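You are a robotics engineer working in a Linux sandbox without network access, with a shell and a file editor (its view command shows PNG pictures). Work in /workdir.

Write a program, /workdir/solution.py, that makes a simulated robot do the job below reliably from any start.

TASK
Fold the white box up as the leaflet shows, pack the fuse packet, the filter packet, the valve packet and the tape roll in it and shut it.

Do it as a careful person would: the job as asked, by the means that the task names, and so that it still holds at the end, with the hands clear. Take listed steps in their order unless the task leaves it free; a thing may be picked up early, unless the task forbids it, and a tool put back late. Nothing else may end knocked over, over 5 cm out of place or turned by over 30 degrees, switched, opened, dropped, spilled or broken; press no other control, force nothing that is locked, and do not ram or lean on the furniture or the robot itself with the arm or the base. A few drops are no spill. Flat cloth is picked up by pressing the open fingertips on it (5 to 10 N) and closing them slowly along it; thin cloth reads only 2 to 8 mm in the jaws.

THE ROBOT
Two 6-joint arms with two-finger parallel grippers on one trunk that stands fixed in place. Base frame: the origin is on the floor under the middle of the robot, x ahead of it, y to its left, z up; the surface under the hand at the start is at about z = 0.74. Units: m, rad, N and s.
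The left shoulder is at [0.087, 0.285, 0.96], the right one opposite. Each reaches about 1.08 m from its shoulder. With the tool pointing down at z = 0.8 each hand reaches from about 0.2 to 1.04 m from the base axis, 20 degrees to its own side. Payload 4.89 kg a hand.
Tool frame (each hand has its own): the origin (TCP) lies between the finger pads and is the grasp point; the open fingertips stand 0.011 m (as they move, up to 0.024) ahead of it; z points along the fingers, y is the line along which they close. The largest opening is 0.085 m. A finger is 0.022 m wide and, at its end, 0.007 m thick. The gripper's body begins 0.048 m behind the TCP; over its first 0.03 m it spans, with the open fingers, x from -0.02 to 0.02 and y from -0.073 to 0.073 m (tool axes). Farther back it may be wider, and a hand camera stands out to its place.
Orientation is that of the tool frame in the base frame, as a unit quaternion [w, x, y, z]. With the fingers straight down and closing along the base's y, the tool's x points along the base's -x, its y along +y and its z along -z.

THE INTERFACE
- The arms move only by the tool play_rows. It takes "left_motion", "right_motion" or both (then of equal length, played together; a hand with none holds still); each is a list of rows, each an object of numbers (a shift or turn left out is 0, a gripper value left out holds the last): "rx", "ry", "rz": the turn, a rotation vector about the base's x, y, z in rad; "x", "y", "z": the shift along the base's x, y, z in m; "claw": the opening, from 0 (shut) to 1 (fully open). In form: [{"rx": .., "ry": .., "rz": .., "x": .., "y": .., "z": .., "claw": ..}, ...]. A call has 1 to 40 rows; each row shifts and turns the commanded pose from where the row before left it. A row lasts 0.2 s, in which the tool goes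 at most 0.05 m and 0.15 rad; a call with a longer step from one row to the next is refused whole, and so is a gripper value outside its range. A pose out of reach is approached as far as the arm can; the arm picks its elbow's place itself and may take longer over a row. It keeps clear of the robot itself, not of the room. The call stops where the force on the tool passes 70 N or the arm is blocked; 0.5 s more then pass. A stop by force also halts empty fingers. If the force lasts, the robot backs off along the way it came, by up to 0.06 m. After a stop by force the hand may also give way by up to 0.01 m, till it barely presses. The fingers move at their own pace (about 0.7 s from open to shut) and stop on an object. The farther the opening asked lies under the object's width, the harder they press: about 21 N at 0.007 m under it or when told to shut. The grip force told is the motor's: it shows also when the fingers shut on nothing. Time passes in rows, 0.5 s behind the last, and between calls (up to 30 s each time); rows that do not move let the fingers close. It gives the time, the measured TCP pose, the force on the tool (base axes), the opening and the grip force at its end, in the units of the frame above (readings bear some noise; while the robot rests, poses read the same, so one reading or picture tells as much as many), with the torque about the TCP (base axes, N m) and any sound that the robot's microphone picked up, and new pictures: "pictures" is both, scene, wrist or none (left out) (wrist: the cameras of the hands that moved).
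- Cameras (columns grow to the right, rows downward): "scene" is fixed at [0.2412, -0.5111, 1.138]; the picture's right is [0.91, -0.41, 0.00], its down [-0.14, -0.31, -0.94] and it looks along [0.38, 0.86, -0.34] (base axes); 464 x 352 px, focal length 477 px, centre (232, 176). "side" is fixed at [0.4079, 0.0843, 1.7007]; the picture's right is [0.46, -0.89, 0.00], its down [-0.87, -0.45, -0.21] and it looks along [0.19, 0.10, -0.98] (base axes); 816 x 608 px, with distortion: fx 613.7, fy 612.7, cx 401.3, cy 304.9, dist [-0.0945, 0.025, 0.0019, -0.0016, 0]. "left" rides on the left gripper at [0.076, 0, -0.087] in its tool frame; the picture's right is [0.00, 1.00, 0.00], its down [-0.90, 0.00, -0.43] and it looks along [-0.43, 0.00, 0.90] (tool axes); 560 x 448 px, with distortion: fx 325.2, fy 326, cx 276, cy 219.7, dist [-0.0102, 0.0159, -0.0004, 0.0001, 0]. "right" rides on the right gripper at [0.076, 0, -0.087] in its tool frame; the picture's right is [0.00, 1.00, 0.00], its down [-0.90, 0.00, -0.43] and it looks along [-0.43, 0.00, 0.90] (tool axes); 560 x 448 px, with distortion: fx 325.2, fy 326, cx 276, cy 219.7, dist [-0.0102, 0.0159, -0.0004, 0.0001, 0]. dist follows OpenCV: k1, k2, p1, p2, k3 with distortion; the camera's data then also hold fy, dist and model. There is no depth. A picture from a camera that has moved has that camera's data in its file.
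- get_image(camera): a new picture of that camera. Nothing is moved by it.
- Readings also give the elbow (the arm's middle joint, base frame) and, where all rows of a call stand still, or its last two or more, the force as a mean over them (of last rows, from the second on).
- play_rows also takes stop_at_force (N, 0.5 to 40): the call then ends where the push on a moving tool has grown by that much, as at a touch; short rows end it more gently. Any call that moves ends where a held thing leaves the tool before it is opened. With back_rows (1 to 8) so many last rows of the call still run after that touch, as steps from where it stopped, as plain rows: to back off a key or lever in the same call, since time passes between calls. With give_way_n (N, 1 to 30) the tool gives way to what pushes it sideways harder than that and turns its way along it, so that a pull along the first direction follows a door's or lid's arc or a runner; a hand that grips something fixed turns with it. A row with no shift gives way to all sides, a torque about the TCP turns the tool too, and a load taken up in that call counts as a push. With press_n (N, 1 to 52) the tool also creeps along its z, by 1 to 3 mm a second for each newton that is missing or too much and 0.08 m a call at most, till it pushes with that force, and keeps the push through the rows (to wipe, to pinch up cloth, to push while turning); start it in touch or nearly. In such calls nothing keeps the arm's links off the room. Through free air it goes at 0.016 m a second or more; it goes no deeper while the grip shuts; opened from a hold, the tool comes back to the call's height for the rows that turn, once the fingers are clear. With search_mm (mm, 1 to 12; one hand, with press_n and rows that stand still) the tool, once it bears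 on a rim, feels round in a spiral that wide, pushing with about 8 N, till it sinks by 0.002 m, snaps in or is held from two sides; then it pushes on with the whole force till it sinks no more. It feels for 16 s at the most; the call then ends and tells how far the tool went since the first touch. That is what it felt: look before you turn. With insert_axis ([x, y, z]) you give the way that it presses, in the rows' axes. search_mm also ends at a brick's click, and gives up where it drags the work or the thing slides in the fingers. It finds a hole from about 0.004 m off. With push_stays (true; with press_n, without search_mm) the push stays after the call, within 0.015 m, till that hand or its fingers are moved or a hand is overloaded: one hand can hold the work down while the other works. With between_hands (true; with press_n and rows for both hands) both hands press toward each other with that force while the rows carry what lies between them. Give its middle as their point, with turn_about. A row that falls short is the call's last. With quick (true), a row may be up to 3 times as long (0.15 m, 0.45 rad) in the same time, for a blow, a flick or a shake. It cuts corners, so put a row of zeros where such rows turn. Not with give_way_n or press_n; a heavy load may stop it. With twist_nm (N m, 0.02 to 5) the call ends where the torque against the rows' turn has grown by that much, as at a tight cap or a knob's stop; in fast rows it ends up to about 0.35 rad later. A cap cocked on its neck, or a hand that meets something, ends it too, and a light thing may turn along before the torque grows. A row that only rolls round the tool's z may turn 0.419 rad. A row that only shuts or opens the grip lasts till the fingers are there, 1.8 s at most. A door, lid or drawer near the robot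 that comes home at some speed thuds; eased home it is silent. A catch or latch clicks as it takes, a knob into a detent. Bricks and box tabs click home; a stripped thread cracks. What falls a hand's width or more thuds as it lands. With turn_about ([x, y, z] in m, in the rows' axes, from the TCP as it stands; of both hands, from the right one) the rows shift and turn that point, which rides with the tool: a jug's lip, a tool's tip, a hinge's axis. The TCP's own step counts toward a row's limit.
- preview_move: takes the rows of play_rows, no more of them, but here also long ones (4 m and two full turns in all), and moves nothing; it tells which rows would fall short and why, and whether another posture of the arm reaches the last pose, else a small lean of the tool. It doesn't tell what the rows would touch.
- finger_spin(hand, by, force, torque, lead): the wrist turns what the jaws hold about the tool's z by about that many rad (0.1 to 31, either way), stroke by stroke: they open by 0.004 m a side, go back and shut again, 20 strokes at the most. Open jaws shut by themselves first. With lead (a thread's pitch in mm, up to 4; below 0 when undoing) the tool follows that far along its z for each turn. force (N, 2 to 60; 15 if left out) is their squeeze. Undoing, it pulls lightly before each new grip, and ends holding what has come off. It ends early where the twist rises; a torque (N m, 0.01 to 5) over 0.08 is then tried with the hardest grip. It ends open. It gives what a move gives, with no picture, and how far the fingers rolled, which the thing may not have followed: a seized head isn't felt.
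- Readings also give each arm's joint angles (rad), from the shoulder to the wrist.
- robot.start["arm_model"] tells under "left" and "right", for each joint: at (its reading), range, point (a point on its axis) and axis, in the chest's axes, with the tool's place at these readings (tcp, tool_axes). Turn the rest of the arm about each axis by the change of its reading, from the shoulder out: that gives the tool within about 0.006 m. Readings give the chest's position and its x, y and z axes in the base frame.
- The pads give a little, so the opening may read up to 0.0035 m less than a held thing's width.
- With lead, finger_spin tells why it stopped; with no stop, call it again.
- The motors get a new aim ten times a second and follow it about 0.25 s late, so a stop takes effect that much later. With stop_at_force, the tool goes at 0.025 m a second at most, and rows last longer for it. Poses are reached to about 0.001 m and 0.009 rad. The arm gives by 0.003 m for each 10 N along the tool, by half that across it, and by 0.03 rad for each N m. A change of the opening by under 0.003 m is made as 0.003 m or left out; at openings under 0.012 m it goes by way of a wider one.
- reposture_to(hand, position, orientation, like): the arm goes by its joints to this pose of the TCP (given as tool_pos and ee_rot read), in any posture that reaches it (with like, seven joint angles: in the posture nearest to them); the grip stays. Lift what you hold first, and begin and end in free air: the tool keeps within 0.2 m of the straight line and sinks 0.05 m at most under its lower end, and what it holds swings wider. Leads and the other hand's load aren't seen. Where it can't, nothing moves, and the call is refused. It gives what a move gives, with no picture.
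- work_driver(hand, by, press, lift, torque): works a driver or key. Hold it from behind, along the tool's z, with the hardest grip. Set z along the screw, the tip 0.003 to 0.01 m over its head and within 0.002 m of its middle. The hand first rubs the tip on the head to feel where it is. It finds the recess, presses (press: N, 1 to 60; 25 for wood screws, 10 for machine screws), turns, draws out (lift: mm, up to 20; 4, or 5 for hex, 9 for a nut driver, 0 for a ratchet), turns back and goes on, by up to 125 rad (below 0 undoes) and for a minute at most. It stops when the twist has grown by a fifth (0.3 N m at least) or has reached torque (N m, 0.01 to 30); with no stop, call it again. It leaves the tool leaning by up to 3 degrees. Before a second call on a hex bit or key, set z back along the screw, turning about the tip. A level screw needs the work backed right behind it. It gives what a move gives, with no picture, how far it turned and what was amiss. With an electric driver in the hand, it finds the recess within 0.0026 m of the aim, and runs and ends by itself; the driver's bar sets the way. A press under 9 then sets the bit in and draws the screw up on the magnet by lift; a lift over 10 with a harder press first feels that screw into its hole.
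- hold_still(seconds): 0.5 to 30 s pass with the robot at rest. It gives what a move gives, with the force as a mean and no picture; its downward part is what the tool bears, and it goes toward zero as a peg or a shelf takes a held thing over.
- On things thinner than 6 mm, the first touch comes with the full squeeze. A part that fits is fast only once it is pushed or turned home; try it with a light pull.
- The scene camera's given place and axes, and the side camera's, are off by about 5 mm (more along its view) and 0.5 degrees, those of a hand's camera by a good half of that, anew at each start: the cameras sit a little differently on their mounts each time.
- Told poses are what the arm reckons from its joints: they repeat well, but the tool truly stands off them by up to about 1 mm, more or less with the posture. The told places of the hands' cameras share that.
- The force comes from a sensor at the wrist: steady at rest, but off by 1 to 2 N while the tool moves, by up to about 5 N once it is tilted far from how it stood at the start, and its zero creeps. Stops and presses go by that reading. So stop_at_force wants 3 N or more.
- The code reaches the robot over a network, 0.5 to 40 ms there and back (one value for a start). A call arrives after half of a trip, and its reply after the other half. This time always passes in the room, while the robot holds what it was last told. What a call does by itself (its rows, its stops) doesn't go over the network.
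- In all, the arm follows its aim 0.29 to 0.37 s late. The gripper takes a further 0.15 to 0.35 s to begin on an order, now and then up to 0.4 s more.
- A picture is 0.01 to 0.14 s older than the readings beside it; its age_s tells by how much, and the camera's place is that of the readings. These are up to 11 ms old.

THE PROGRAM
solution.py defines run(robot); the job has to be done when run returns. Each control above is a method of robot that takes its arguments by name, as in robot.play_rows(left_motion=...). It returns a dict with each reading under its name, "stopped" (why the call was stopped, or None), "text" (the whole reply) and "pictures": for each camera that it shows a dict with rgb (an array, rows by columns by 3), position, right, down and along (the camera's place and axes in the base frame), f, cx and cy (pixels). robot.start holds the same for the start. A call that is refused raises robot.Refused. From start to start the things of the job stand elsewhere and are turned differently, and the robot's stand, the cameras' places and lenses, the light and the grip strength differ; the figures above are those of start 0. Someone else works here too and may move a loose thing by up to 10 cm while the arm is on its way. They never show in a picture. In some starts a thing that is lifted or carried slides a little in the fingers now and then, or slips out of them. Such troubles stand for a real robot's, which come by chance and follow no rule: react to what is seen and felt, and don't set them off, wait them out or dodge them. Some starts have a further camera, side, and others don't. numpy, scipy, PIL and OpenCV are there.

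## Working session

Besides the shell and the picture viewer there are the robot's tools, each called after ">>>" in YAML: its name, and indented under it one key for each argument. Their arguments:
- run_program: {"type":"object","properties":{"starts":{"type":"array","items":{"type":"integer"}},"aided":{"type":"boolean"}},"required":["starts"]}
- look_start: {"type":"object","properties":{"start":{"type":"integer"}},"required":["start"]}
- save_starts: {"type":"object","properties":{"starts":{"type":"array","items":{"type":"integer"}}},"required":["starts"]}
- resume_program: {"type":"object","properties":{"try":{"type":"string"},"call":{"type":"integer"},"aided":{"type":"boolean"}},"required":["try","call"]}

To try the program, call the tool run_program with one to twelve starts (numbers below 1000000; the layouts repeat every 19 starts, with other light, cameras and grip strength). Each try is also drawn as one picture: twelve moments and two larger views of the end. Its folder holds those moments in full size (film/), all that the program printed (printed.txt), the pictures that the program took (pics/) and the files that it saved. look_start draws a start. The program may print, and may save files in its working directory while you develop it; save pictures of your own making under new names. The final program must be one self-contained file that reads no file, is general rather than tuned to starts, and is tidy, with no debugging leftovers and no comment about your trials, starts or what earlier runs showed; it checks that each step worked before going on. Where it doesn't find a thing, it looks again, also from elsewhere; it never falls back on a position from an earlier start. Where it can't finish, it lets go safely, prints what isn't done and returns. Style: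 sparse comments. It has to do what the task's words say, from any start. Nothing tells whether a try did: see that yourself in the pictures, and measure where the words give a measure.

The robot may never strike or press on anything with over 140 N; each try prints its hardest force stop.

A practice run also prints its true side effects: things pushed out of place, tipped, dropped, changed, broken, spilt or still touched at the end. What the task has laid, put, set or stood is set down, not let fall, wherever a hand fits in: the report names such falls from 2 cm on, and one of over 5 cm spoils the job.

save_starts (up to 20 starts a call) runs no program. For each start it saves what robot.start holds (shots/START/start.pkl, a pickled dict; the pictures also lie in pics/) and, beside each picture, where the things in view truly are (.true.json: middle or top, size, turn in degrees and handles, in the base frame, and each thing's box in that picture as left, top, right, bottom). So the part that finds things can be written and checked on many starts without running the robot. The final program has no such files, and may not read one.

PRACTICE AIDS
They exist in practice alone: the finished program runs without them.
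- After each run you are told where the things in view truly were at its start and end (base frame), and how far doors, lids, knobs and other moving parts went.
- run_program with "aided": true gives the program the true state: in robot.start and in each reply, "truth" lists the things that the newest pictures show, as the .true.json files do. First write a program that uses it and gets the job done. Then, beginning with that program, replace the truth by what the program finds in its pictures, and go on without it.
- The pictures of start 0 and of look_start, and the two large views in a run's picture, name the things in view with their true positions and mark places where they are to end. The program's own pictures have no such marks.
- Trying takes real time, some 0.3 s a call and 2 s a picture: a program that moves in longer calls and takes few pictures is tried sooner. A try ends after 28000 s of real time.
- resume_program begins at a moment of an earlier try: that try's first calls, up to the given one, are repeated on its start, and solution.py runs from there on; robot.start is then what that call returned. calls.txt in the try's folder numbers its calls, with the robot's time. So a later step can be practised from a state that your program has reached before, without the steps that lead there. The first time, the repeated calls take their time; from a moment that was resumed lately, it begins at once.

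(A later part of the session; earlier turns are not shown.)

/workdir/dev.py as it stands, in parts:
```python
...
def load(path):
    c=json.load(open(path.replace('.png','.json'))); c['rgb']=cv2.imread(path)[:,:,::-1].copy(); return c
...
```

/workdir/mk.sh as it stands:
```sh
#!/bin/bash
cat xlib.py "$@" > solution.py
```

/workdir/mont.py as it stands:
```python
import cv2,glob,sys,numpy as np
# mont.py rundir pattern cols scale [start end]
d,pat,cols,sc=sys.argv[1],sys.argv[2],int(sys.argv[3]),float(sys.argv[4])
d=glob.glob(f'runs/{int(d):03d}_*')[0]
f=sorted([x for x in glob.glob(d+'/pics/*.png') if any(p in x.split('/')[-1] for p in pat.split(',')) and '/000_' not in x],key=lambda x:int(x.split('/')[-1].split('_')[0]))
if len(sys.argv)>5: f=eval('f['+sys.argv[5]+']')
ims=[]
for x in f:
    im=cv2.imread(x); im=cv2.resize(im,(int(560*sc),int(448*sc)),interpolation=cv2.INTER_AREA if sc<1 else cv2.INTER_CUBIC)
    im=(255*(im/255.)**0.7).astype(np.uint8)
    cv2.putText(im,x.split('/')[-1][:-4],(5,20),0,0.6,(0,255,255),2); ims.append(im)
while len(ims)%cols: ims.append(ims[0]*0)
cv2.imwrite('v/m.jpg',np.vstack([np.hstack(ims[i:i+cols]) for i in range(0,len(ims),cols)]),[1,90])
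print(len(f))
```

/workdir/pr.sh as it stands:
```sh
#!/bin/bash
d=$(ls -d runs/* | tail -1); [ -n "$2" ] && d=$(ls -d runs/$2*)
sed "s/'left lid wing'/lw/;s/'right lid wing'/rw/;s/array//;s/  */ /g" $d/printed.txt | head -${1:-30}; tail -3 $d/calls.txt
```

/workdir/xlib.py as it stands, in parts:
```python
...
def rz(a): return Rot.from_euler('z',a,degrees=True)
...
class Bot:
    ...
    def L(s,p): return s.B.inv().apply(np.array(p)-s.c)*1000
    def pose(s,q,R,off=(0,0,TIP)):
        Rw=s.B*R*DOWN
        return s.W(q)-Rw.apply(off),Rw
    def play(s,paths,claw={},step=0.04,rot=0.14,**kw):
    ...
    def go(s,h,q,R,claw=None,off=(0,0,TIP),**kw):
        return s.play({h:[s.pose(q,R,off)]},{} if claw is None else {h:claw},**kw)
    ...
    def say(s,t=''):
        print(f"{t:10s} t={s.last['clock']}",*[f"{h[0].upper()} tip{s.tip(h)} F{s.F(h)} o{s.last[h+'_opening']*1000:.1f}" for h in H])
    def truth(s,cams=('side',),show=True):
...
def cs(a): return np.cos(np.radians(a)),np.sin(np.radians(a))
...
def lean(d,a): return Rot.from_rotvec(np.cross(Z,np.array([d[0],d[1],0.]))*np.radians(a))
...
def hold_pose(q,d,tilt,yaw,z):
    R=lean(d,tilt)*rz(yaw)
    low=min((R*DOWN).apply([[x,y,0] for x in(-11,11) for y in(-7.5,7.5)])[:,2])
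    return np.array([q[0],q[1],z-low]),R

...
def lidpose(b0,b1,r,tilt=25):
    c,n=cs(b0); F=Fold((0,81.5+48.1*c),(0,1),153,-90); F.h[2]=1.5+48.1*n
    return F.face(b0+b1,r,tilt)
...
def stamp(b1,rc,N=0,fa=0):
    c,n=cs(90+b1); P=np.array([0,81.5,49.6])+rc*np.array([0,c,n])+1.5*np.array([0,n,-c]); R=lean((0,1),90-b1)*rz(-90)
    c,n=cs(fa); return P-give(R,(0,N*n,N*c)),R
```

View /workdir/start0/pics/000_side.png

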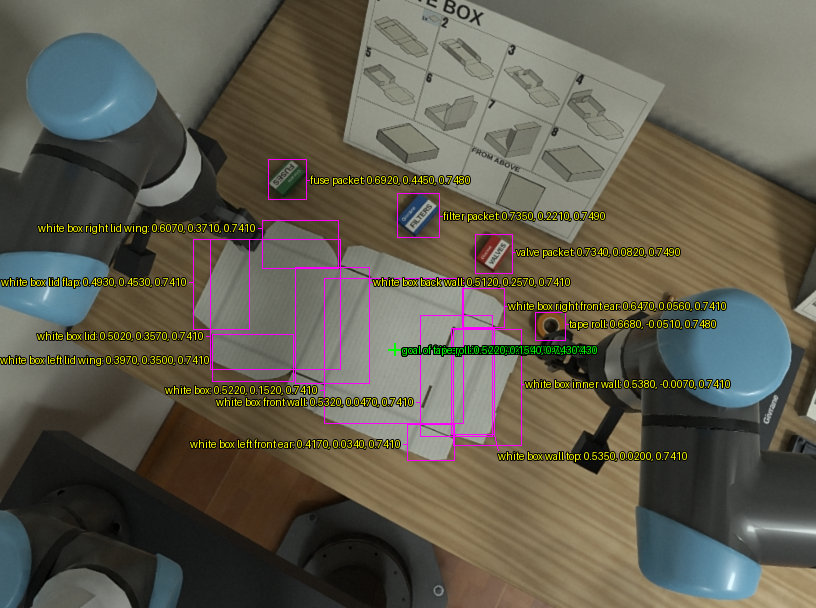

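```bash
cd /workdir && ./pr.sh 60 041; ls runs/041*/ runs/041*/pics | head -60; cat shots/0/pics/000_side.true.json | head -c 3000
```

```text
hold t=488.5 L tip[ 1.7 282.3 105.9] F[-1.1 1.1 -0.8] o0.0 R tip[ 0.6 -70.8 57.6] F[-5.6 1. 30.9] o0.0
 t=493.7 L tip[-0.7 47.6 77.8] F[-2. 1.1 2.5] o0.0 R tip[ 0.9 -70.7 57.6] F[-4.6 1.1 30.5] o0.0
 box (([1., 0., 1.]), 0.0, 0) {'lid': 52.3, 'lid flap': 50.2, 'back wall': 90.6}
(55, 35, 5, 35) t=494.8 L tip[-0. 53.3 71.1] F[-3.2 1.5 4.4] o0.0 R tip[ 0.9 -70.7 57.6] F[-4.6 1. 30.4] o0.0
 box (([1., 0., 1.]), 0.0, 0) {'lid': 54.6, 'lid flap': 50.1, 'back wall': 90.6}
(55, 18, 8, 25) t=496.2 L tip[-0.1 67.4 61.2] F[-1.3 1.4 6.4] o0.0 R tip[ 1. -70.7 57.6] F[-4.6 1.2 30.8] o0.0
 box (([1., 0., 1.]), 0.0, 0) {'back wall': 90.6, 'lid flap': 50.1, 'lid': 54.1}
(55, 6, 14, 18) t=497.5 L tip[-0.1 77.6 54. ] F[-0.6 2.3 11.1] o0.0 R tip[ 1. -70.7 57.6] F[-3.8 1.2 30.2] o0.0
 box (([1., 0., 1.]), 0.0, 0) {'back wall': 90.6, 'lid flap': 50.1, 'lid': 53.8}
(55, 6, 38, 14) t=498.6 L tip[ 0.2 78.7 52.7] F[-4.2 4.6 27.6] o0.0 R tip[ 1. -70.8 57.5] F[-2.9 1.4 29.3] o0.0
 box (([1., 0., 1.]), 0.0, 0) {'back wall': 90.7, 'lid flap': 50.1, 'lid': 54.7}
 box (([1., 0., 1.]), 0.0, 0) {'back wall': 90.7, 'lid': 54.7, 'lid flap': 50.1}
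67 t=503.2 L tip[ 1. 77.8 51.4] F[-1. 4.9 24.1] o0.0 R tip[ -0. -129.1 66.2] F[ 0.4 -0.2 1.2] o0.0
 box (([ 1., -1., 1.]), 0.0, 0) {'back wall': 90.7, 'lid flap': 50.1, 'lid': 66.9}
-90 t=505.3 L tip[ 0.9 77.5 51.4] F[-0.9 3.7 24.2] o0.0 R tip[ 0.4 -100.2 57.7] F[ 0.1 -0.5 1.4] o0.0
 box (([ 1., -1., 1.]), 0.0, 0) {'lid flap': 50.2, 'back wall': 90.7, 'lid': 67.0}
-75 t=506.5 L tip[ 1. 77.8 52. ] F[-3.2 5.6 26.4] o0.0 R tip[ 0.2 -86.1 57.9] F[ 1.8 -3.9 1.3] o0.0
 box (([ 1., -1., 1.]), 0.0, 0) {'lid flap': 75.6, 'back wall': 90.7, 'lid': 62.1}
-65 t=507.6 L tip[ 1.5 78.1 52.8] F[-3.5 6.7 27.5] o0.0 R tip[ -0.1 -76.1 57.5] F[ 1.3 -3.4 1.3] o0.0
 box (([ 1., -1., 1.]), 0.0, 0) {'lid flap': 91.0, 'back wall': 90.7, 'lid': 60.0}
74 t=509.1 L tip[ 1.5 78.1 53.8] F[-4.1 8.1 30.9] o0.0 R tip[ -0.2 -76. 56.7] F[ 1.2 -3.6 1.4] o0.0
 box (([ 1., -1., 1.]), -1.0, 0) {'lid flap': 92.2, 'back wall': 90.8, 'lid': 60.0}
80 t=510.3 L tip[ 1.5 77.8 55. ] F[-3.7 15.3 34.4] o0.0 R tip[ -0.2 -76. 56.6] F[ 2.2 -4.1 1.6] o0.0
 box (([ 1., -2., 1.]), -1.0, 0) {'lid flap': 93.5, 'back wall': 91.3, 'lid': 59.4}
 box (([ 2., -3., 1.]), -1.0, 0) {'lid flap': 34.4, 'back wall': 91.3, 'lid': 78.6}
86 t=513.5 L tip[ 1.9 75.1 50.5] F[-0.4 2.4 25.4] o0.0 R tip[ 0.1 -119.9 58.3] F[ 0.1 -0.2 1.7] o0.0
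 box (([ 2., -3., 1.]), -1.0, 0) {'lid flap': 39.1, 'back wall': 91.0, 'lid': 85.3}
92 t=514.7 L tip[ 1.8 74.6 51.3] F[-0.7 7.2 27.7] o0.0 R tip[ -0. -119.9 58.3] F[0.2 0.4 1.7] o0.0
 box (([ 2., -3., 1.]), -1.0, 0) {'lid flap': 35.5, 'back wall': 91.2, 'lid': 85.5}
 box (([ 0., -6., 1.]), 0.0, 0) {'lid flap': 39.3, 'back wall': 87.2, 'lid': 68.3}
 box (([ 0., -19., 1.]), 0.0, 0) {'lid': 51.0, 'lid flap': 39.3, 'back wall': 52.4}
 box (([ 0., -19., 1.]), 0.0, 0) {'lid': 51.0, 'lid flap': 39.3, 'back wall': 52.4}
349 553.5 s hold_still
350 553.5 s get_image
351 553.5 s get_image
runs/041_start0/:
calls.txt
film
film.png
pics
printed.txt
solution.py

runs/041_start0/pics:
365_side.json
365_side.png
367_side.json
367_side.png
369_side.json
369_side.png
371_side.json
371_side.png
373_side.json
373_side.png
376_side.json
376_side.png
378_side.json
378_side.png
380_side.json
380_side.png
382_side.json
382_side.png
384_side.json
384_side.png
386_side.json
386_side.png
389_side.json
389_side.png
391_side.json
391_side.png
393_side.json
393_side.png
395_side.json
395_side.png
398_side.json
398_side.png
400_side.json
400_side.png
403_side.json
403_side.png
404_scene.json
404_scene.png
{"time_s": 0.0, "things": [{"name": "white box", "centre": [0.522, 0.152, 0.741], "size": [0.183, 0.163, 0.003], "yaw": 6.0, "tilt": 0, "foot_top_z": [0.74, 0.743], "box": [324, 278, 463, 423]}, {"name": "fuse packet", "centre": [0.692, 0.445, 0.748], "size": [0.055, 0.035, 0.017], "yaw": 167.0, "tilt": 0, "foot_top_z": [0.74, 0.757], "box": [268, 159, 306, 199]}, {"name": "white box inside", "top": [0.522, 0.154, 0.743], "size": [0.156, 0.126], "yaw": 6.0}, {"name": "filter packet", "centre": [0.735, 0.221, 0.749], "size": [0.06, 0.04, 0.018], "yaw": -12.0, "tilt": 0, "foot_top_z": [0.74, 0.758], "box":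 [397, 193, 439, 237]}, {"name": "valve packet", "centre": [0.734, 0.082, 0.749], "size": [0.05, 0.036, 0.018], "yaw": -7.0, "tilt": 0, "foot_top_z": [0.74, 0.758], "box": [475, 234, 512, 273]}, {"name": "tape roll", "centre": [0.668, -0.051, 0.748], "size": [0.044, 0.044, 0.017], "yaw": -104.0, "tilt": 0, "foot_top_z": [0.74, 0.757], "box": [535, 312, 565, 340]}, {"name": "white box inner wall", "centre": [0.538, -0.007, 0.741], "handles": [[0.539, -0.023, 0.741]], "moves": "turns", "axis": [-1.0, -0.1, 0.0], "pivot": [0.535, 0.016, 0.741], "now": 0.0, "shut_open": [90.0, 0.0], "box": [453, 329, 521, 445]}, {"name": "white box wall top", "centre": [0.535, 0.02, 0.741], "moves": "turns", "axis": [-1.0, -0.1, 0.0], "pivot": [0.535, 0.023, 0.741], "now": -0.0, "shut_open": [90.0, 0.0], "box": [451, 328, 494, 434]}, {"name": "white box lid", "centre": [0.502, 0.357, 0.741], "moves": "turns", "axis": [1.0, 0.1, 0.0], "pivot": [0.509, 0.281, 0.741], "now": 0.0, "shut_open": [90.0, 0.0], "box": [210, 239, 340, 369]}, {"name": "white box front wall", "centre": [0.532, 0.047, 0.741], "moves": "turns", "axis": [-1.0, -0.1, 0.0], "pivot": [0.53, 0.071, 0.741], "now": -0.0, "shut_open": [90.0, 0.0], "box": [420, 315, 492, 436]}, {"name": "white box lid flap", "centre": [0.493, 0.453, 0.741], "handles": [[0.491, 0.465, 0.741]], "moves": "turns", "axis": [1.0, 0.1, 0.0], "pivot": [0.495, 0.433, 0.741], "now": 0.0, "shut_open": [90.0, 0.0], "box": [193, 239, 249, 329]}, {"name": "white box right lid wing", "centre": [0.607, 0.371, 0.741], "handles": [[0.619, 0.383, 0.741]], "moves": "turns", "axis": [0.1, -1.0, 0.0], "pivot": [0.589, 0.366, 0.741], "now": 0.0, "shut_open": [90.0, 0.0], "box": [262, 220, 338, 268]}, {"name": "white box back wall", "centre": [0.512, 0.257, 0.741], "moves":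 "turns", "axis": [1.0, 0.1, 0.0], "pivot": [0.514, 0.233, 0.741], "now": -0.0, "shut_open": [90.0, 0.0], "box": [295, 267, 369, 383]}, {"name": "white box left lid wing", "centre": [0.397, 0.35, 0.741], "handles": [[0.382, 0.36, 0.741]], "moves": "turns", "axis": [-0.1, 1.0, 0.0], "pivot": [0.415, 0.349, 0.741], "now": 0.0, "shut_open": [90.0, 0.0], "box": [212, 334, 293, 381]}, {"name": "white box right front ear", "centre": [0.647, 0.056, 0.741], "handles": [[0.645, 0.033, 0.741]], "moves": "turns", "axis": [-1.0, -0.1, 0.0], "pivot": [0.645, 0.086, 0.741], "now": -0.0, "shut
```

```bash
cd /workdir && cat >> xlib.py <<'EOF'
def flappt(b1,f,d,tilt=30):
    c,n=cs(90+b1); P=np.array([0,81.5+153*c,49.6+153*n]); c,n=cs(90+b1+f); P=P+d*np.array([0,c,n])+1.5*np.array([0,n,-c])
    c,n=cs(tilt); return P-11*np.array([0,c,n]),lean((0,-1),tilt)*rz(90)
EOF
cat > e15.py <<'EOF'
def run(robot):
    b=Bot(robot); b.c=np.array([0.468,-0.085,0.74]); b.B=rz(0); h='left'
    N=('back wall','lid flap','lid')
    def sh(): 
        th=b.truth(cams=('side',),show=False); bx=th.get('white box')
        print('   box',bx and (b.L(bx['centre']),bx['yaw'],bx['tilt']),{k[10:]:t['now'] for k,t in th.items() if k[10:] in N})
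    p,R=hold_pose((0,-79+11*.74),(0,-1),42,90,51)
    b.go('right',p+[0,0,20],R); b.go('right',p+[0,0,4],R); b.go('right',p-[0,0,10],R,step=0.003); b.say('hold')
    b.play({h:[b.pose(*lidpose(*x)) for x in [(42,7,130),(65,12,130),(85,18,115),(90,30,90),(90,45,70),(90,54,55,34)]]},step=0.015); b.say()
    b.play({h:[b.pose(*stamp(*x)) for x in [(55,35,5,35),(55,18,8,25),(55,7,14,18),(55,7,42,14)]]},step=0.005); b.say(); sh()
    b.go('right',p+[0,0,3],R,step=0.004); b.go('right',(0,-140,70),lean((0,-1),30)*rz(90))
    b.go(h,*stamp(68,7,42,8),step=0.005,rot=0.05); b.say('68'); sh()
    p,R=flappt(68,50,20); b.go('right',(0,-140,p[2]+10),R); b.go('right',p+[0,-6,8],R,step=0.02)
    for x in [(68,50,20),(68,70,20),(68,90,20),(69,106,20),(73,108,20),(77,107,20),(80,104,20)]:
        b.play({'right':[b.pose(*flappt(*x))],h:[b.pose(*stamp(x[0],7,42,6))]},step=0.004); b.say(str(x)); sh()
    robot.get_image(camera='right')
    b.go('right',flappt(80,104,20)[0]+[0,-25,5],R,step=0.006); b.say('off'); sh()
    b.go('right',(0,-95,105),R); b.go('right',(0,-50,100),R); sh()
    b.play({'right':[b.pose((0,-50,z),R) for z in (80,62)],h:[b.pose(*stamp(x,7,42,4)) for x in (82,88)]},step=0.004); b.say(); sh()
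    b.go('right',(0,-50,53),R,step=0.003); b.say(); sh()
    b.last=robot.hold_still(seconds=5)
    b.go(h,*stamp(90,6,-20,0),step=0.004); sh()
    b.go('right',(0,-50,70),R,step=0.003); b.say(); sh()
    b.play({h:[b.pose((0,150,150),rz(-90))],'right':[b.pose((0,-200,150),rz(0))]}); sh()
    b.last=robot.hold_still(seconds=30); sh(); robot.get_image(camera='scene')
EOF
./mk.sh e15.py
```

```text
(no output)
```

>>> resume_program:
  try: "039_start0"
  call: 309
  aided: true

```text
start 0: the program ran to its end; ended at 562 s after 46 calls; force stops 0; side effects: none; picture: runs/042_start0/film.png
truly, at the start (base frame, m): white box middle [0.522, 0.152, 0.741], turned 6.0 degrees; fuse packet middle [0.692, 0.445, 0.748], turned 167.0 degrees; white box inside top [0.522, 0.154, 0.743], turned 6.0 degrees; filter packet middle [0.735, 0.221, 0.749], turned -12.0 degrees; valve packet middle [0.734, 0.082, 0.749], turned -7.0 degrees; tape roll middle [0.668, -0.051, 0.748], turned -104.0 degrees; white box inner wall middle [0.538, -0.007, 0.741], turned to 0.0 degrees (shut 90.0, open 0.0); white box wall top middle [0.535, 0.02, 0.741], turned to -0.0 degrees (shut 90.0, open 0.0); white box lid middle [0.502, 0.357, 0.741], turned to 0.0 degrees (shut 90.0, open 0.0); white box front wall middle [0.532, 0.047, 0.741], turned to -0.0 degrees (shut 90.0, open 0.0); white box lid flap middle [0.493, 0.453, 0.741], turned to 0.0 degrees (shut 90.0, open 0.0); white box right lid wing middle [0.607, 0.371, 0.741], turned to 0.0 degrees (shut 90.0, open 0.0); white box back wall middle [0.512, 0.257, 0.741], turned to -0.0 degrees (shut 90.0, open 0.0); white box left lid wing middle [0.397, 0.35, 0.741], turned to 0.0 degrees (shut 90.0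, open 0.0); white box right front ear middle [0.647, 0.056, 0.741], turned to -0.0 degrees (shut 90.0, open 0.0); white box left front ear middle [0.417, 0.034, 0.741], turned to -0.0 degrees (shut 90.0, open 0.0)
truly, at the end (base frame, m): white box middle [0.468, -0.09, 0.741], turned 0.0 degrees; fuse packet middle [0.692, 0.445, 0.748], turned 167.0 degrees; white box inside top [0.468, -0.088, 0.743], turned 0.0 degrees; filter packet middle [0.735, 0.221, 0.749], turned -12.0 degrees; valve packet middle [0.734, 0.082, 0.749], turned -7.0 degrees; tape roll middle [0.668, -0.051, 0.748], turned -104.0 degrees; white box back wall middle [0.469, -0.007, 0.766], turned to 87.6 degrees (shut 90.0, open 0.0); white box wall top middle [0.468, -0.168, 0.789], turned to 90.9 degrees (shut 90.0, open 0.0); white box front wall middle [0.468, -0.172, 0.766], turned to 89.4 degrees (shut 90.0, open 0.0); white box inner wall middle [0.468, -0.165, 0.766], turned to 88.8 degrees (shut 90.0, open 0.0); white box lid flap middle [0.468, -0.16, 0.766], turned to 85.3 degrees (shut 90.0, open 0.0); white box lid middle [0.468, -0.083, 0.788], turned to 93.8 degrees (shut 90.0, open 0.0); white box left lid wing middle [0.383, -0.085, 0.769], turned to 94.5 degrees (shut 90.0, open 0.0); white box right lid wing middle [0.554, -0.086, 0.769], turned to 94.5 degrees (shut 90.0, open 0.0); white box left side middle [0.377, -0.089, 0.766], turned to 91.1 degrees (shut 90.0, open 0.0); white box right side middle [0.559, -0.09, 0.766], turned to 91.1 degrees (shut 90.0, open 0.0)
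truly, parts that move: white box inner wall turns from 90 (shut) to 0 (open) degrees: 0 at the start, 0 to 88.8 on the way, 88.8 at the end; white box wall top turns from 90 (shut) to 0 (open) degrees: -0 at the start, -0 to 93 on the way, 90.9 at the end; white box lid turns from 90 (shut) to 0 (open) degrees: 0 at the start, 0 to 93.8 on the way, 93.8 at the end; white box front wall turns from 90 (shut) to 0 (open) degrees: -0 at the start, -0 to 89.5 on the way, 89.4 at the end; white box lid flap turns from 90 (shut) to 0 (open) degrees: 0 at the start, 0 to 109.9 on the way, 85.3 at the end; white box right lid wing turns from 90 (shut) to 0 (open) degrees: 0 at the start, 0 to 94.6 on the way, 94.5 at the end; white box back wall turns from 90 (shut) to 0 (open) degrees: -0 at the start, -0 to 90.8 on the way, 87.6 at the end; white box left lid wing turns from 90 (shut) to 0 (open) degrees: 0 at the start, 0 to 94.5 on the way, 94.5 at the end
0.0
   box (array([ 1., -1.,  1.]), 0.0, 0) {'lid flap': 50.1, 'back wall': 90.7, 'lid': 68.2}
(68, 70, 20) t=505.1 L tip[ 1.7 77.  51.9] F[-1.9  2.5 29.1] o0.0 R tip[ -0.2 -84.4  88.7] F[ 1.  -2.7  3.3] o0.0
   box (array([ 1., -1.,  1.]), 0.0, 0) {'lid flap': 61.1, 'back wall': 90.0, 'lid': 69.8}
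(68, 90, 20) t=506.1 L tip[ 1.7 77.9 51.7] F[-1.8  5.6 29.1] o0.0 R tip[ -0.2 -79.9  84. ] F[ 1.6 -5.2  3.7] o0.0
   box (array([ 1., -1.,  1.]), 0.0, 0) {'lid flap': 82.6, 'back wall': 88.9, 'lid': 71.2}
(69, 106, 20) t=507.2 L tip[ 1.9 78.  51.6] F[-3.   7.2 28.3] o0.0 R tip[  0.  -75.8  79.5] F[-0.2 -7.4  4.5] o0.0
   box (array([ 1., -1.,  1.]), 0.0, 0) {'lid flap': 101.5, 'back wall': 88.8, 'lid': 72.2}
(73, 108, 20) t=508.4 L tip[ 2.  77.1 51.3] F[-3.2  7.4 28.6] o0.0 R tip[  0.  -77.2  69.5] F[ 1.6 -6.3  4.2] o0.0
   box (array([ 1., -1.,  1.]), 0.0, 0) {'lid flap': 106.1, 'back wall': 89.5, 'lid': 75.4}
(77, 107, 20) t=509.7 L tip[ 1.9 76.1 51. ] F[-0.4  7.  25.1] o0.0 R tip[  0.1 -78.6  59. ] F[ 0.3 -6.   3.7] o0.0
   box (array([ 2., -1.,  1.]), 0.0, 0) {'lid flap': 109.9, 'back wall': 90.6, 'lid': 78.2}
(80, 104, 20) t=511.0 L tip[ 2.1 75.9 50.9] F[-0.4  9.5 27.5] o0.0 R tip[  0.4 -80.   51.9] F[ 0.8 -4.3  2.8] o0.0
   box (array([ 2., -1.,  1.]), 0.0, 0) {'lid flap': 107.0, 'back wall': 90.7, 'lid': 80.9}
off        t=512.6 L tip[ 2.1 75.3 50.8] F[-0.9  7.5 27.5] o0.0 R tip[  -0.7 -103.3   55.2] F[1.2 0.8 2.3] o0.0
   box (array([ 2., -2.,  1.]), 0.0, 0) {'lid flap': 96.2, 'back wall': 90.7, 'lid': 81.0}
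   box (array([ 2., -3.,  1.]), 0.0, 0) {'back wall': 90.7, 'lid flap': 96.1, 'lid': 81.1}
           t=517.6 L tip[ 2.3 74.1 50.2] F[ 0.8  7.4 28.2] o0.0 R tip[  0.1 -50.2  62.4] F[0.7 0.  2.8] o0.0
   box (array([ 2., -3.,  1.]), 0.0, 0) {'back wall': 90.7, 'lid flap': 91.8, 'lid': 88.4}
           t=519.1 L tip[ 2.2 73.6 50.2] F[ 1.4  5.4 27.5] o0.0 R tip[ -0.2 -50.2  53.1] F[0.6 0.3 2.8] o0.0
   box (array([ 2., -4.,  1.]), 0.0, 0) {'back wall': 90.7, 'lid flap': 89.0, 'lid': 90.6}
   box (array([ 0., -5.,  1.]), 0.0, 0) {'lid flap': 85.3, 'back wall': 87.6, 'lid': 93.8}
           t=528.1 L tip[ 0.  75.8 57.3] F[ 0.  -0.1 -0.9] o0.0 R tip[  0.3 -50.2  69.6] F[1.2 0.7 1.7] o0.0
   box (array([ 0., -5.,  1.]), 0.0, 0) {'back wall': 87.6, 'lid flap': 85.3, 'lid': 93.8}
   box (array([ 0., -5.,  1.]), 0.0, 0) {'back wall': 87.6, 'lid flap': 85.3, 'lid': 93.8}
   box (array([ 0., -5.,  1.]), 0.0, 0) {'back wall': 87.6, 'lid flap': 85.3, 'lid': 93.8}
```

```bash
cd /workdir
python3 mont.py 42 right,scene 2 1.0; ./pr.sh 8
```

```text
2
hold t=488.5 L tip[ 1.7 282.3 105.9] F[-1.1 1.1 -0.8] o0.0 R tip[ 0.6 -70.8 57.6] F[-5.6 1. 30.9] o0.0
 t=493.7 L tip[-0.7 47.6 77.8] F[-2. 1.1 2.5] o0.0 R tip[ 0.9 -70.7 57.6] F[-4.6 1.1 30.5] o0.0
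 t=496.5 L tip[ 0.8 77.7 53.3] F[-5. 5.1 31.9] o0.0 R tip[ 0.9 -70.7 57.6] F[-2.9 2. 29.2] o0.0
 box (([1., 0., 1.]), 0.0, 0) {'back wall': 90.7, 'lid flap': 50.1, 'lid': 54.8}
68 t=500.7 L tip[ 1.4 77.1 51.8] F[-2.5 6.1 28.6] o0.0 R tip[ -0.3 -140. 70.5] F[1. 0.3 2.3] o0.0
 box (([ 1., -1., 1.]), 0.0, 0) {'back wall': 90.8, 'lid flap': 50.1, 'lid': 68.1}
(68, 50, 20) t=504.0 L tip[ 1.8 76.6 51.8] F[-2.2 0.5 28.2] o0.0 R tip[ 0.3 -88.3 93.5] F[ 0.6 -0.2 2.2] o0.0
 box (([ 1., -1., 1.]), 0.0, 0) {'lid flap': 50.1, 'back wall': 90.7, 'lid': 68.2}
353 561.7 s hold_still
354 561.7 s get_image
355 561.8 s get_image
```

View /workdir/v/m.jpg

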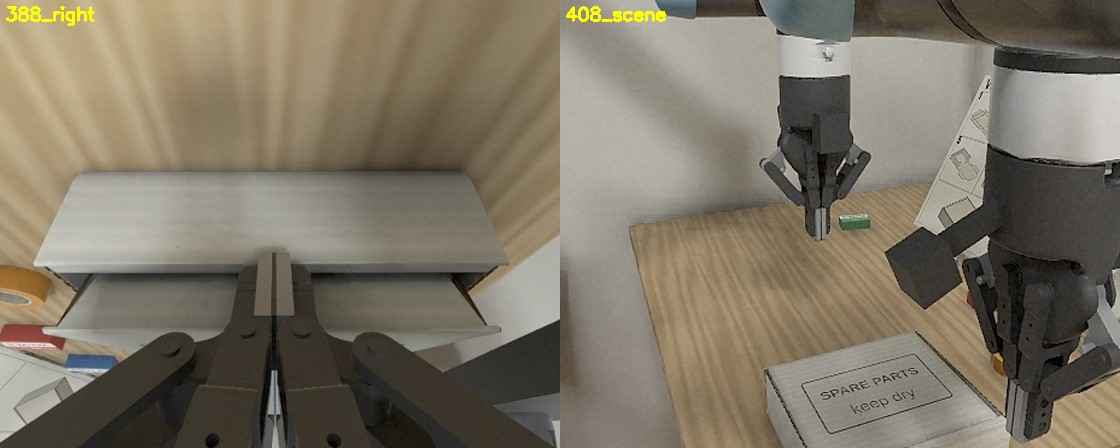

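```bash
cd /workdir && cat dev.py top.py; ls v; python3 - <<'EOF'
import json,glob,pickle,numpy as np
for s in range(19):
    th={}
    for f in glob.glob(f'shots/{s}/pics/*.true.json'):
        for t in json.load(open(f))['things']: th[t['name']]=t
    st=pickle.load(open(f'shots/{s}/start.pkl','rb'))
    b=th['white box']
    print(s,list(st['pictures']),b['centre'],b['yaw'],b['size'],[ (n[:3],*th[n]['centre'],*[round(x*1000) for x in th[n]['size']]) for n in ('fuse packet','filter packet','valve packet','tape roll') if n in th])
EOF
```

```text
import numpy as np, cv2, json
def load(path):
    c=json.load(open(path.replace('.png','.json'))); c['rgb']=cv2.imread(path)[:,:,::-1].copy(); return c
def project(c,P):
    P=np.asarray(P,float); d=P-np.array(c['position'])
    z=d@np.array(c['along']); x=d@np.array(c['right'])/z; y=d@np.array(c['down'])/z
    k1,k2,p1,p2,k3=c.get('dist',[0]*5); r2=x*x+y*y; g=1+r2*(k1+r2*(k2+r2*k3))
    xd=x*g+2*p1*x*y+p2*(r2+2*x*x); yd=y*g+p1*(r2+2*y*y)+2*p2*x*y
    return np.stack([c['cx']+c['f']*xd,c['cy']+c.get('fy',c['f'])*yd],-1)
def ortho(c,ctr,yaw,u=(-160,160),v=(-210,350),s=3,z=0.743):
    U,V=np.meshgrid(np.arange(u[0],u[1],1/s),np.arange(v[0],v[1],1/s),indexing='ij')
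    P=np.stack([ctr[0]+(U*np.cos(yaw)-V*np.sin(yaw))/1000,ctr[1]+(U*np.sin(yaw)+V*np.cos(yaw))/1000,U*0+z],-1)
    m=project(c,P).astype(np.float32)
    return cv2.remap(c['rgb'],m[...,0],m[...,1],cv2.INTER_CUBIC)
import pickle,numpy as np,cv2,json,sys
from dev import *
ims=[]
for s in eval(sys.argv[1]):
    st=pickle.load(open(f'shots/{s}/start.pkl','rb'))
    X,Y=np.meshgrid(np.arange(1.0,0.1,-0.0028),np.arange(0.8,-0.7,-0.0028),indexing='ij')
    P=np.stack([X,Y,X*0+0.74],-1); out=np.zeros(X.shape+(3,),np.uint8)
    for n in ('scene','left','right','side'):
        if n not in st['pictures']: continue
        c=st['pictures'][n]; m=project(c,P).astype(np.float32); d=P-np.array(c['position']); z=d@np.array(c['along'])
        h,w=c['rgb'].shape[:2]; r=np.hypot(d@np.array(c['right']),d@np.array(c['down']))/z
        ok=(m[...,0]>0)&(m[...,0]<w-1)&(m[...,1]>0)&(m[...,1]<h-1)&(z>0)&(r<1.2)
        out[ok]=cv2.remap(c['rgb'],m[...,0],m[...,1],cv2.INTER_LINEAR)[ok]
    out=(255*(out/255.)**0.7).astype(np.uint8)[:,:,::-1].copy()
    for x in (0.2,0.4,0.6,0.8): cv2.line(out,(0,int((1-x)/.0028)),(600,int((1-x)/.0028)),(0,255,255),1) if 0 else [cv2.circle(out,(int((0.8-y)/.0028),int((1-x)/.0028)),2,(0,255,255) if y else (0,0,255),-1) for y in (-.6,-.4,-.2,0,.2,.4,.6)]
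    cv2.putText(out,str(s),(5,20),0,0.7,(0,255,255),2); ims.append(out)
while len(ims)%3: ims.append(ims[0]*0)
cv2.imwrite('v/m.jpg',np.vstack([np.hstack(ims[i:i+3]) for i in range(0,len(ims),3)]),[1,88])
a.png
b.png
m.jpg
side0.jpg
side1.jpg
side2.jpg
0 ['scene', 'right', 'left', 'side'] [0.522, 0.152, 0.741] 6.0 [0.183, 0.163, 0.003] [('fus', 0.692, 0.445, 0.748, 55, 35, 17), ('fil', 0.735, 0.221, 0.749, 60, 40, 18), ('val', 0.734, 0.082, 0.749, 50, 36, 18), ('tap', 0.668, -0.051, 0.748, 44, 44, 17)]
1 ['scene', 'right', 'left', 'side'] [0.448, 0.011, 0.741] 36.0 [0.183, 0.163, 0.003] [('fus', 0.614, 0.26, 0.748, 55, 35, 17), ('fil', 0.671, 0.097, 0.749, 60, 40, 18), ('val', 0.737, 0.244, 0.749, 50, 36, 18), ('tap', 0.703, -0.078, 0.748, 44, 44, 17)]
2 ['scene', 'right', 'left', 'side'] [0.413, 0.128, 0.741] 32.0 [0.183, 0.163, 0.003] [('fus', 0.537, 0.309, 0.748, 55, 35, 17), ('fil', 0.6, 0.208, 0.749, 60, 40, 18), ('val', 0.681, 0.055, 0.749, 50, 36, 18), ('tap', 0.67, -0.068, 0.748, 44, 44, 17)]
3 ['scene', 'right', 'left', 'side'] [0.48, 0.042, 0.741] -33.0 [0.183, 0.163, 0.003] [('fus', 0.628, 0.405, 0.748, 55, 35, 17), ('fil', 0.658, 0.211, 0.752, 60, 40, 18), ('val', 0.727, 0.181, 0.752, 50, 36, 18), ('tap', 0.728, 0.042, 0.748, 44, 44, 17)]
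4 ['scene', 'right', 'left', 'side'] [0.652, -0.004, 0.741] -31.0 [0.183, 0.163, 0.003] [('fus', 0.827, 0.084, 0.751, 55, 35, 17), ('fil', 0.637, 0.329, 0.749, 60, 40, 18), ('val', 0.829, -0.042, 0.749, 50, 36, 18), ('tap', 0.788, 0.168, 0.751, 44, 44, 17)]
5 ['scene', 'right', 'left', 'side'] [0.392, 0.095, 0.741] -25.0 [0.183, 0.163, 0.003] [('fus', 0.682, 0.346, 0.748, 55, 35, 17), ('fil', 0.572, -0.084, 0.749, 60, 40, 18), ('val', 0.621, 0.132, 0.749, 50, 36, 18), ('tap', 0.589, 0.005, 0.748, 44, 44, 17)]
6 ['scene', 'right', 'left', 'side'] [0.524, -0.029, 0.741] -23.0 [0.183, 0.163, 0.003] [('fus', 0.586, 0.353, 0.748, 55, 35, 17), ('fil', 0.681, 0.156, 0.752, 60, 40, 18), ('val', 0.717, 0.05, 0.751, 50, 36, 18), ('tap', 0.759, -0.066, 0.748, 44, 44, 17)]
7 ['scene', 'right', 'left', 'side'] [0.414, 0.131, 0.741] 14.0 [0.183, 0.163, 0.003] [('fus', 0.631, 0.253, 0.748, 55, 35, 17), ('fil', 0.588, 0.351, 0.749, 60, 40, 18), ('val', 0.623, 0.124, 0.749, 50, 36, 18), ('tap', 0.585, -0.11, 0.748, 44, 44, 17)]
8 ['scene', 'right', 'left', 'side'] [0.449, -0.001, 0.741] -28.0 [0.183, 0.163, 0.003] [('fus', 0.665, 0.106, 0.751, 55, 35, 17), ('fil', 0.673, 0.198, 0.752, 60, 40, 18), ('val', 0.651, 0.321, 0.749, 50, 36, 18), ('tap', 0.63, -0.086, 0.748, 44, 44, 17)]
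9 ['scene', 'right', 'left', 'side'] [0.398, 0.204, 0.741] -34.0 [0.183, 0.163, 0.003] [('fus', 0.681, 0.279, 0.748, 55, 35, 17), ('fil', 0.669, 0.49, 0.749, 60, 40, 18), ('val', 0.683, 0.389, 0.749, 50, 36, 18), ('tap', 0.644, 0.166, 0.748, 44, 44, 17)]
10 ['scene', 'right', 'left', 'side'] [0.5, 0.081, 0.741] -32.0 [0.183, 0.163, 0.003] [('fus', 0.736, 0.429, 0.748, 55, 35, 17), ('fil', 0.699, 0.126, 0.751, 60, 40, 18), ('val', 0.651, 0.301, 0.752, 50, 36, 18), ('tap', 0.722, 0.046, 0.748, 44, 44, 17)]
11 ['scene', 'right', 'left', 'side'] [0.609, 0.02, 0.741] 1.0 [0.183, 0.163, 0.003] [('fus', 0.706, 0.408, 0.748, 55, 35, 17), ('fil', 0.801, 0.136, 0.749, 60, 40, 18), ('val', 0.747, -0.086, 0.752, 50, 36, 18), ('tap', 0.82, -0.071, 0.748, 44, 44, 17)]
12 ['scene', 'right', 'left', 'side'] [0.405, 0.164, 0.742] -20.0 [0.183, 0.163, 0.003] [('fus', 0.678, 0.267, 0.748, 55, 35, 17), ('fil', 0.636, 0.176, 0.749, 60, 40, 18), ('val', 0.605, 0.015, 0.749, 50, 36, 18), ('tap', 0.62, -0.07, 0.748, 44, 44, 17)]
13 ['scene', 'right', 'left', 'side'] [0.491, -0.001, 0.741] 3.0 [0.183, 0.163, 0.003] [('fus', 0.68, 0.265, 0.748, 55, 35, 17), ('fil', 0.684, 0.393, 0.749, 60, 40, 18), ('val', 0.695, 0.132, 0.749, 50, 36, 18), ('tap', 0.729, 0.034, 0.748, 44, 44, 17)]
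14 ['scene', 'right', 'left', 'side'] [0.401, 0.11, 0.741] 1.0 [0.183, 0.163, 0.003] [('fus', 0.582, 0.367, 0.748, 55, 35, 17), ('fil', 0.608, 0.212, 0.749, 60, 40, 18), ('val', 0.627, 0.138, 0.749, 50, 36, 18), ('tap', 0.601, 0.048, 0.748, 44, 44, 17)]
15 ['scene', 'right', 'left', 'side'] [0.334, 0.198, 0.741] -15.0 [0.183, 0.163, 0.003] [('fus', 0.626, 0.466, 0.748, 55, 35, 17), ('fil', 0.577, 0.285, 0.749, 60, 40, 18), ('val', 0.57, 0.132, 0.749, 50, 36, 18), ('tap', 0.519, 0.056, 0.748, 44, 44, 17)]
16 ['scene', 'right', 'left', 'side'] [0.417, 0.121, 0.741] 14.0 [0.183, 0.163, 0.003] [('fus', 0.604, 0.38, 0.748, 55, 35, 17), ('fil', 0.653, 0.228, 0.749, 60, 40, 18), ('val', 0.667, 0.079, 0.749, 50, 36, 18), ('tap', 0.586, -0.057, 0.748, 44, 44, 17)]
17 ['scene', 'right', 'left', 'side'] [0.41, 0.055, 0.741] -17.0 [0.183, 0.163, 0.003] [('fus', 0.651, 0.225, 0.748, 55, 35, 17), ('fil', 0.616, 0.136, 0.749, 60, 40, 18), ('val', 0.609, 0.409, 0.749, 50, 36, 18), ('tap', 0.63, 0.005, 0.748, 44, 44, 17)]
18 ['scene', 'right', 'left', 'side'] [0.434, -0.002, 0.741] 23.0 [0.183, 0.163, 0.003] [('fus', 0.696, 0.258, 0.748, 55, 35, 17), ('fil', 0.558, 0.216, 0.749, 60, 40, 18), ('val', 0.643, 0.127, 0.749, 50, 36, 18), ('tap', 0.726, 0.164, 0.748, 44, 44, 17)]
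```

```bash
cd /workdir && python3 top.py "[0,1,3,4,6,9,11,15,18]"
```

```text
(no output)
```

View /workdir/v/m.jpg

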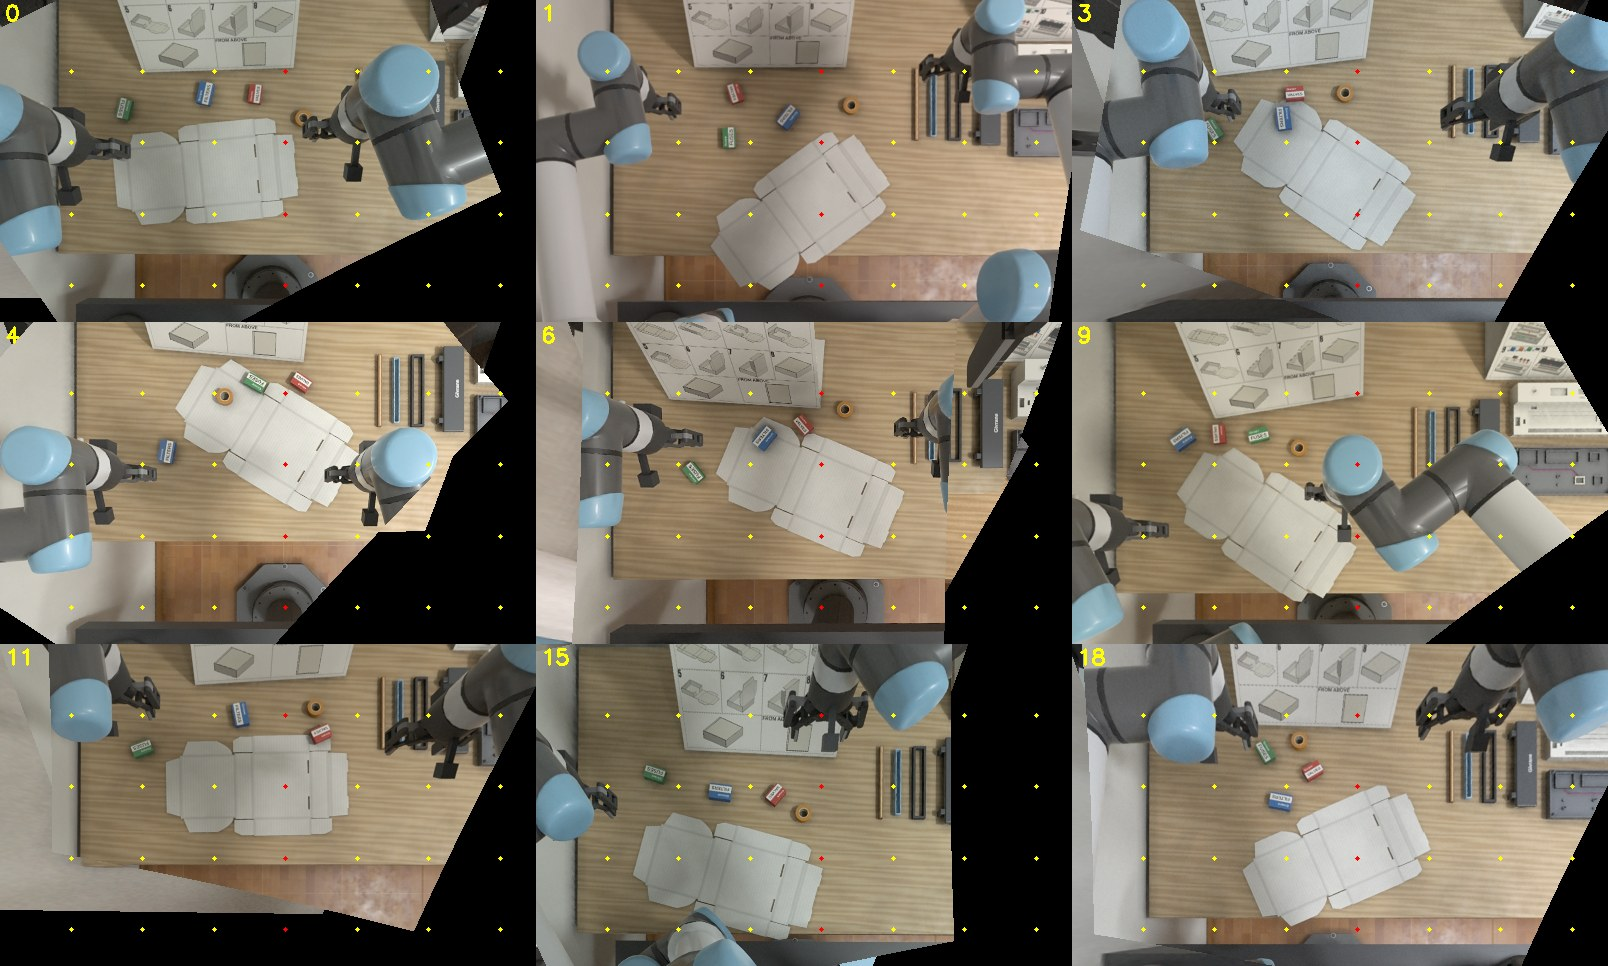

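```bash
cd /workdir && python3 - <<'EOF'
import pickle,json,numpy as np
st=pickle.load(open('shots/0/start.pkl','rb'))
print(st.keys())
for h in ('left','right'):
    m=st['arm_model'][h]
    print(h,{k:v for k,v in m.items() if k!='joints'})
    for j in m.get('joints',[]): print('  ',j)
print({k:v for k,v in st['pictures']['left'].items() if k!='rgb'})
for s in range(19):
    st=pickle.load(open(f'shots/{s}/start.pkl','rb'))
    print(s,st['left_tool_pos'],st['left_ee_rot'],st['right_tool_pos'],st['right_ee_rot'],st.get('chest position'),np.round(st['pictures']['scene']['position'],2),round(st['pictures']['left']['f']),st['pictures']['left']['rgb'].shape[:2])
EOF
```

```text
dict_keys(['stopped', 'text', 'clock', 'left_tool_pos', 'left_ee_rot', 'left_contact_force', 'left_ft_torque', 'left_opening', 'left_grasp_force', 'left_joint angles', 'left_elbow', 'right_tool_pos', 'right_ee_rot', 'right_contact_force', 'right_ft_torque', 'right_opening', 'right_grasp_force', 'right_joint angles', 'right_elbow', 'chest position', 'chest axes', 'pictures', 'arm_model'])
left {'at': [-0.1974, -0.1124, 0.0, 1.88164, 1.76907, 1.57115, -0.19583], 'range': [[-2.96706, 2.96706], [-1.65806, 1.95477], [0.0, 0.0], [0.03491, 2.86234], [-1.15192, 4.76475], [-2.96706, 2.96706], [-3.05433, 3.05433]], 'point': [[0.06, 0.42, 0.0], [0.0871, 0.2847, 0.0], [0.0871, 0.2847, 0.0], [0.0146, 0.4038, 0.4223], [0.3915, 0.4792, 0.345], [0.4164, 0.3546, 0.345], [0.5144, 0.3743, 0.245]], 'axis': [[0.0, 0.0, -1.0], [-0.1962, 0.9806, 0.0], [0.0, 0.0, 0.0], [-0.1962, 0.9806, 0.0], [0.1962, -0.9806, 0.0], [0.9806, 0.1962, -0.0003], [0.0003, -0.0003, 1.0]], 'slides': [False, False, False, False, False, False, False], 'tcp': [0.5144, 0.3743, 0.1029], 'tool_axes': [[-1.0, -0.0016, 0.0003], [-0.0016, 1.0, 0.0003],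 [-0.0003, 0.0003, -1.0]]}
right {'at': [0.38135, 0.24766, 0.0, 1.53484, 1.78285, 1.57097, 0.38118], 'range': [[-2.96706, 2.96706], [-1.65806, 1.95477], [0.0, 0.0], [0.03491, 2.86234], [-1.15192, 4.76475], [-2.96706, 2.96706], [-3.05433, 3.05433]], 'point': [[0.06, -0.42, 0.0], [0.0086, -0.2919, 0.0], [0.0086, -0.2919, 0.0], [0.1541, -0.3747, 0.412], [0.5098, -0.2321, 0.3296], [0.4625, -0.1142, 0.3296], [0.5554, -0.077, 0.2297]], 'axis': [[0.0, 0.0, 1.0], [-0.3723, 0.9281, 0.0], [0.0, 0.0, 0.0], [-0.3723, 0.9281, 0.0], [0.3723, -0.9281, 0.0], [-0.9281, -0.3723, -0.0003], [0.0003, 0.0, -1.0]], 'slides': [False, False, False, False, False, False, False], 'tcp': [0.5554, -0.077, 0.0876], 'tool_axes': [[-1.0, -0.0003, -0.0003], [-0.0003, 1.0, 0.0], [0.0003, 0.0, -1.0]]}
{'position': array([0.4379, 0.3749, 1.15  ]), 'right': array([-1.6e-03,  1.0e+00,  1.0e-04]), 'down': array([0.9022, 0.0014, 0.4312]), 'along': array([ 4.312e-01,  7.000e-04, -9.022e-01]), 'f': 325.2, 'cx': 276.0, 'cy': 219.7, 'fy': 326.0, 'dist': array([-0.0102,  0.0159, -0.0004,  0.0001,  0.    ]), 'model': 'radial', 'age_s': 0.111}
0 [0.5144, 0.3743, 1.0632] [0.0, -0.001, 1.0, 0.0] [0.5555, -0.0768, 1.0475] [0.0, 0.0, 1.0, 0.0] [0.0001, -0.0001, 0.9598] [ 0.24 -0.51  1.14] 325 (448, 560)
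1 [0.5766, 0.3956, 1.0657] [0.001, -0.001, 1.0, 0.0] [0.6884, -0.2617, 0.9853] [0.0, 0.0, 1.0, 0.0] [0.0, -0.0, 0.9599] [ 0.36 -0.79  1.04] 325 (448, 560)
2 [0.5059, 0.4438, 0.9962] [0.0, 0.0, 1.0, 0.0] [0.6531, -0.2821, 0.9964] [0.001, 0.0, 1.0, 0.0] [0.0002, 0.0001, 0.96] [ 0.64 -0.81  1.13] 325 (448, 560)
3 [0.5757, 0.3615, 0.9995] [0.001, 0.0, 1.0, 0.0] [0.5404, -0.1482, 1.0491] [0.0, 0.0, 1.0, 0.0] [0.0001, -0.0001, 0.96] [ 0.51 -0.64  1.2 ] 325 (448, 560)
4 [0.5436, 0.3322, 0.9921] [-0.001, 0.0, 1.0, -0.001] [0.5412, -0.1451, 0.997] [0.0, -0.001, 1.0, 0.0] [0.0002, -0.0, 0.9597] [ 0.06 -0.48  1.15] 325 (448, 560)
5 [0.5286, 0.4254, 0.9827] [-0.001, 0.001, 1.0, 0.0] [0.6618, -0.2048, 1.0367] [0.0, 0.001, 1.0, 0.0] [0.0002, -0.0001, 0.9601] [ 0.11 -0.68  1.06] 325 (448, 560)
6 [0.6345, 0.2848, 0.9889] [0.0, 0.0, 1.0, 0.0] [0.6496, -0.2434, 1.0106] [0.0, 0.0, 1.0, 0.0] [0.0001, 0.0, 0.96] [ 0.01 -0.92  1.34] 325 (448, 560)
7 [0.465, 0.3129, 1.0538] [0.0, 0.0, 1.0, 0.0] [0.5471, -0.1219, 1.0538] [0.0, 0.0, 1.0, 0.0] [-0.0, 0.0, 0.96] [ 0.06 -0.55  1.16] 325 (448, 560)
8 [0.6269, 0.3841, 1.0652] [-0.002, -0.001, 1.0, -0.001] [0.5919, -0.1878, 1.0466] [0.0, -0.001, 1.0, 0.0] [0.0001, 0.0001, 0.9602] [ 0.36 -0.69  1.2 ] 325 (448, 560)
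9 [0.3956, 0.4487, 1.0692] [0.0, 0.0, 1.0, 0.0] [0.47, 0.0607, 1.009] [-0.001, 0.0, 1.0, 0.0] [-0.0, 0.0, 0.9601] [ 0.25 -0.52  1.17] 325 (448, 560)
10 [0.5165, 0.3633, 1.075] [0.001, 0.0, 1.0, 0.0] [0.5558, -0.0739, 1.0684] [0.0, 0.0, 1.0, 0.0] [0.0001, -0.0001, 0.9599] [ 0.35 -0.64  1.06] 325 (448, 560)
11 [0.6631, 0.369, 1.0116] [0.0, 0.0, 1.0, 0.0] [0.5933, -0.1977, 1.0122] [0.0, 0.0, 1.0, 0.0] [0.0, 0.0002, 0.9598] [ 0.33 -0.59  1.18] 325 (448, 560)
12 [0.5813, 0.3936, 1.077] [0.0, 0.0, 1.0, 0.0] [0.6623, -0.1604, 0.9936] [0.0, 0.0, 1.0, 0.001] [-0.0, 0.0001, 0.96] [ 0.7  -0.62  1.07] 325 (448, 560)
13 [0.5561, 0.3917, 1.0114] [0.0, 0.0, 1.0, 0.0] [0.5518, -0.0986, 1.0278] [0.0, 0.0, 1.0, 0.001] [0.0, -0.0001, 0.9601] [ 0.05 -0.89  1.23] 325 (448, 560)
14 [0.4578, 0.3236, 1.0447] [0.0, 0.0, 1.0, 0.0] [0.5598, -0.0028, 1.0291] [0.0, -0.001, 1.0, -0.001] [0.0001, 0.0001, 0.9598] [ 0.2  -0.56  1.12] 325 (448, 560)
15 [0.4127, 0.529, 0.9976] [-0.001, 0.0, 1.0, 0.0] [0.5572, 0.063, 1.0252] [0.001, 0.0, 1.0, 0.0] [-0.0001, -0.0001, 0.9599] [-0.02 -0.75  1.39] 325 (448, 560)
16 [0.6152, 0.4246, 1.0104] [0.0, 0.0, 1.0, 0.0] [0.5587, -0.0461, 1.0685] [0.0, 0.0, 1.0, 0.0] [0.0001, -0.0, 0.9602] [-0.   -0.81  1.36] 325 (448, 560)
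17 [0.5902, 0.4523, 1.0602] [0.0, -0.001, 1.0, 0.0] [0.643, -0.1517, 0.9727] [0.001, -0.001, 1.0, 0.001] [0.0001, 0.0001, 0.9599] [ 0.32 -0.61  1.14] 325 (448, 560)
18 [0.5458, 0.3131, 1.0409] [0.0, 0.0, 1.0, 0.0] [0.5501, -0.1088, 1.0676] [0.001, 0.0, 1.0, 0.0] [0.0002, 0.0001, 0.9599] [ 0.32 -0.71  1.24] 325 (448, 560)
```

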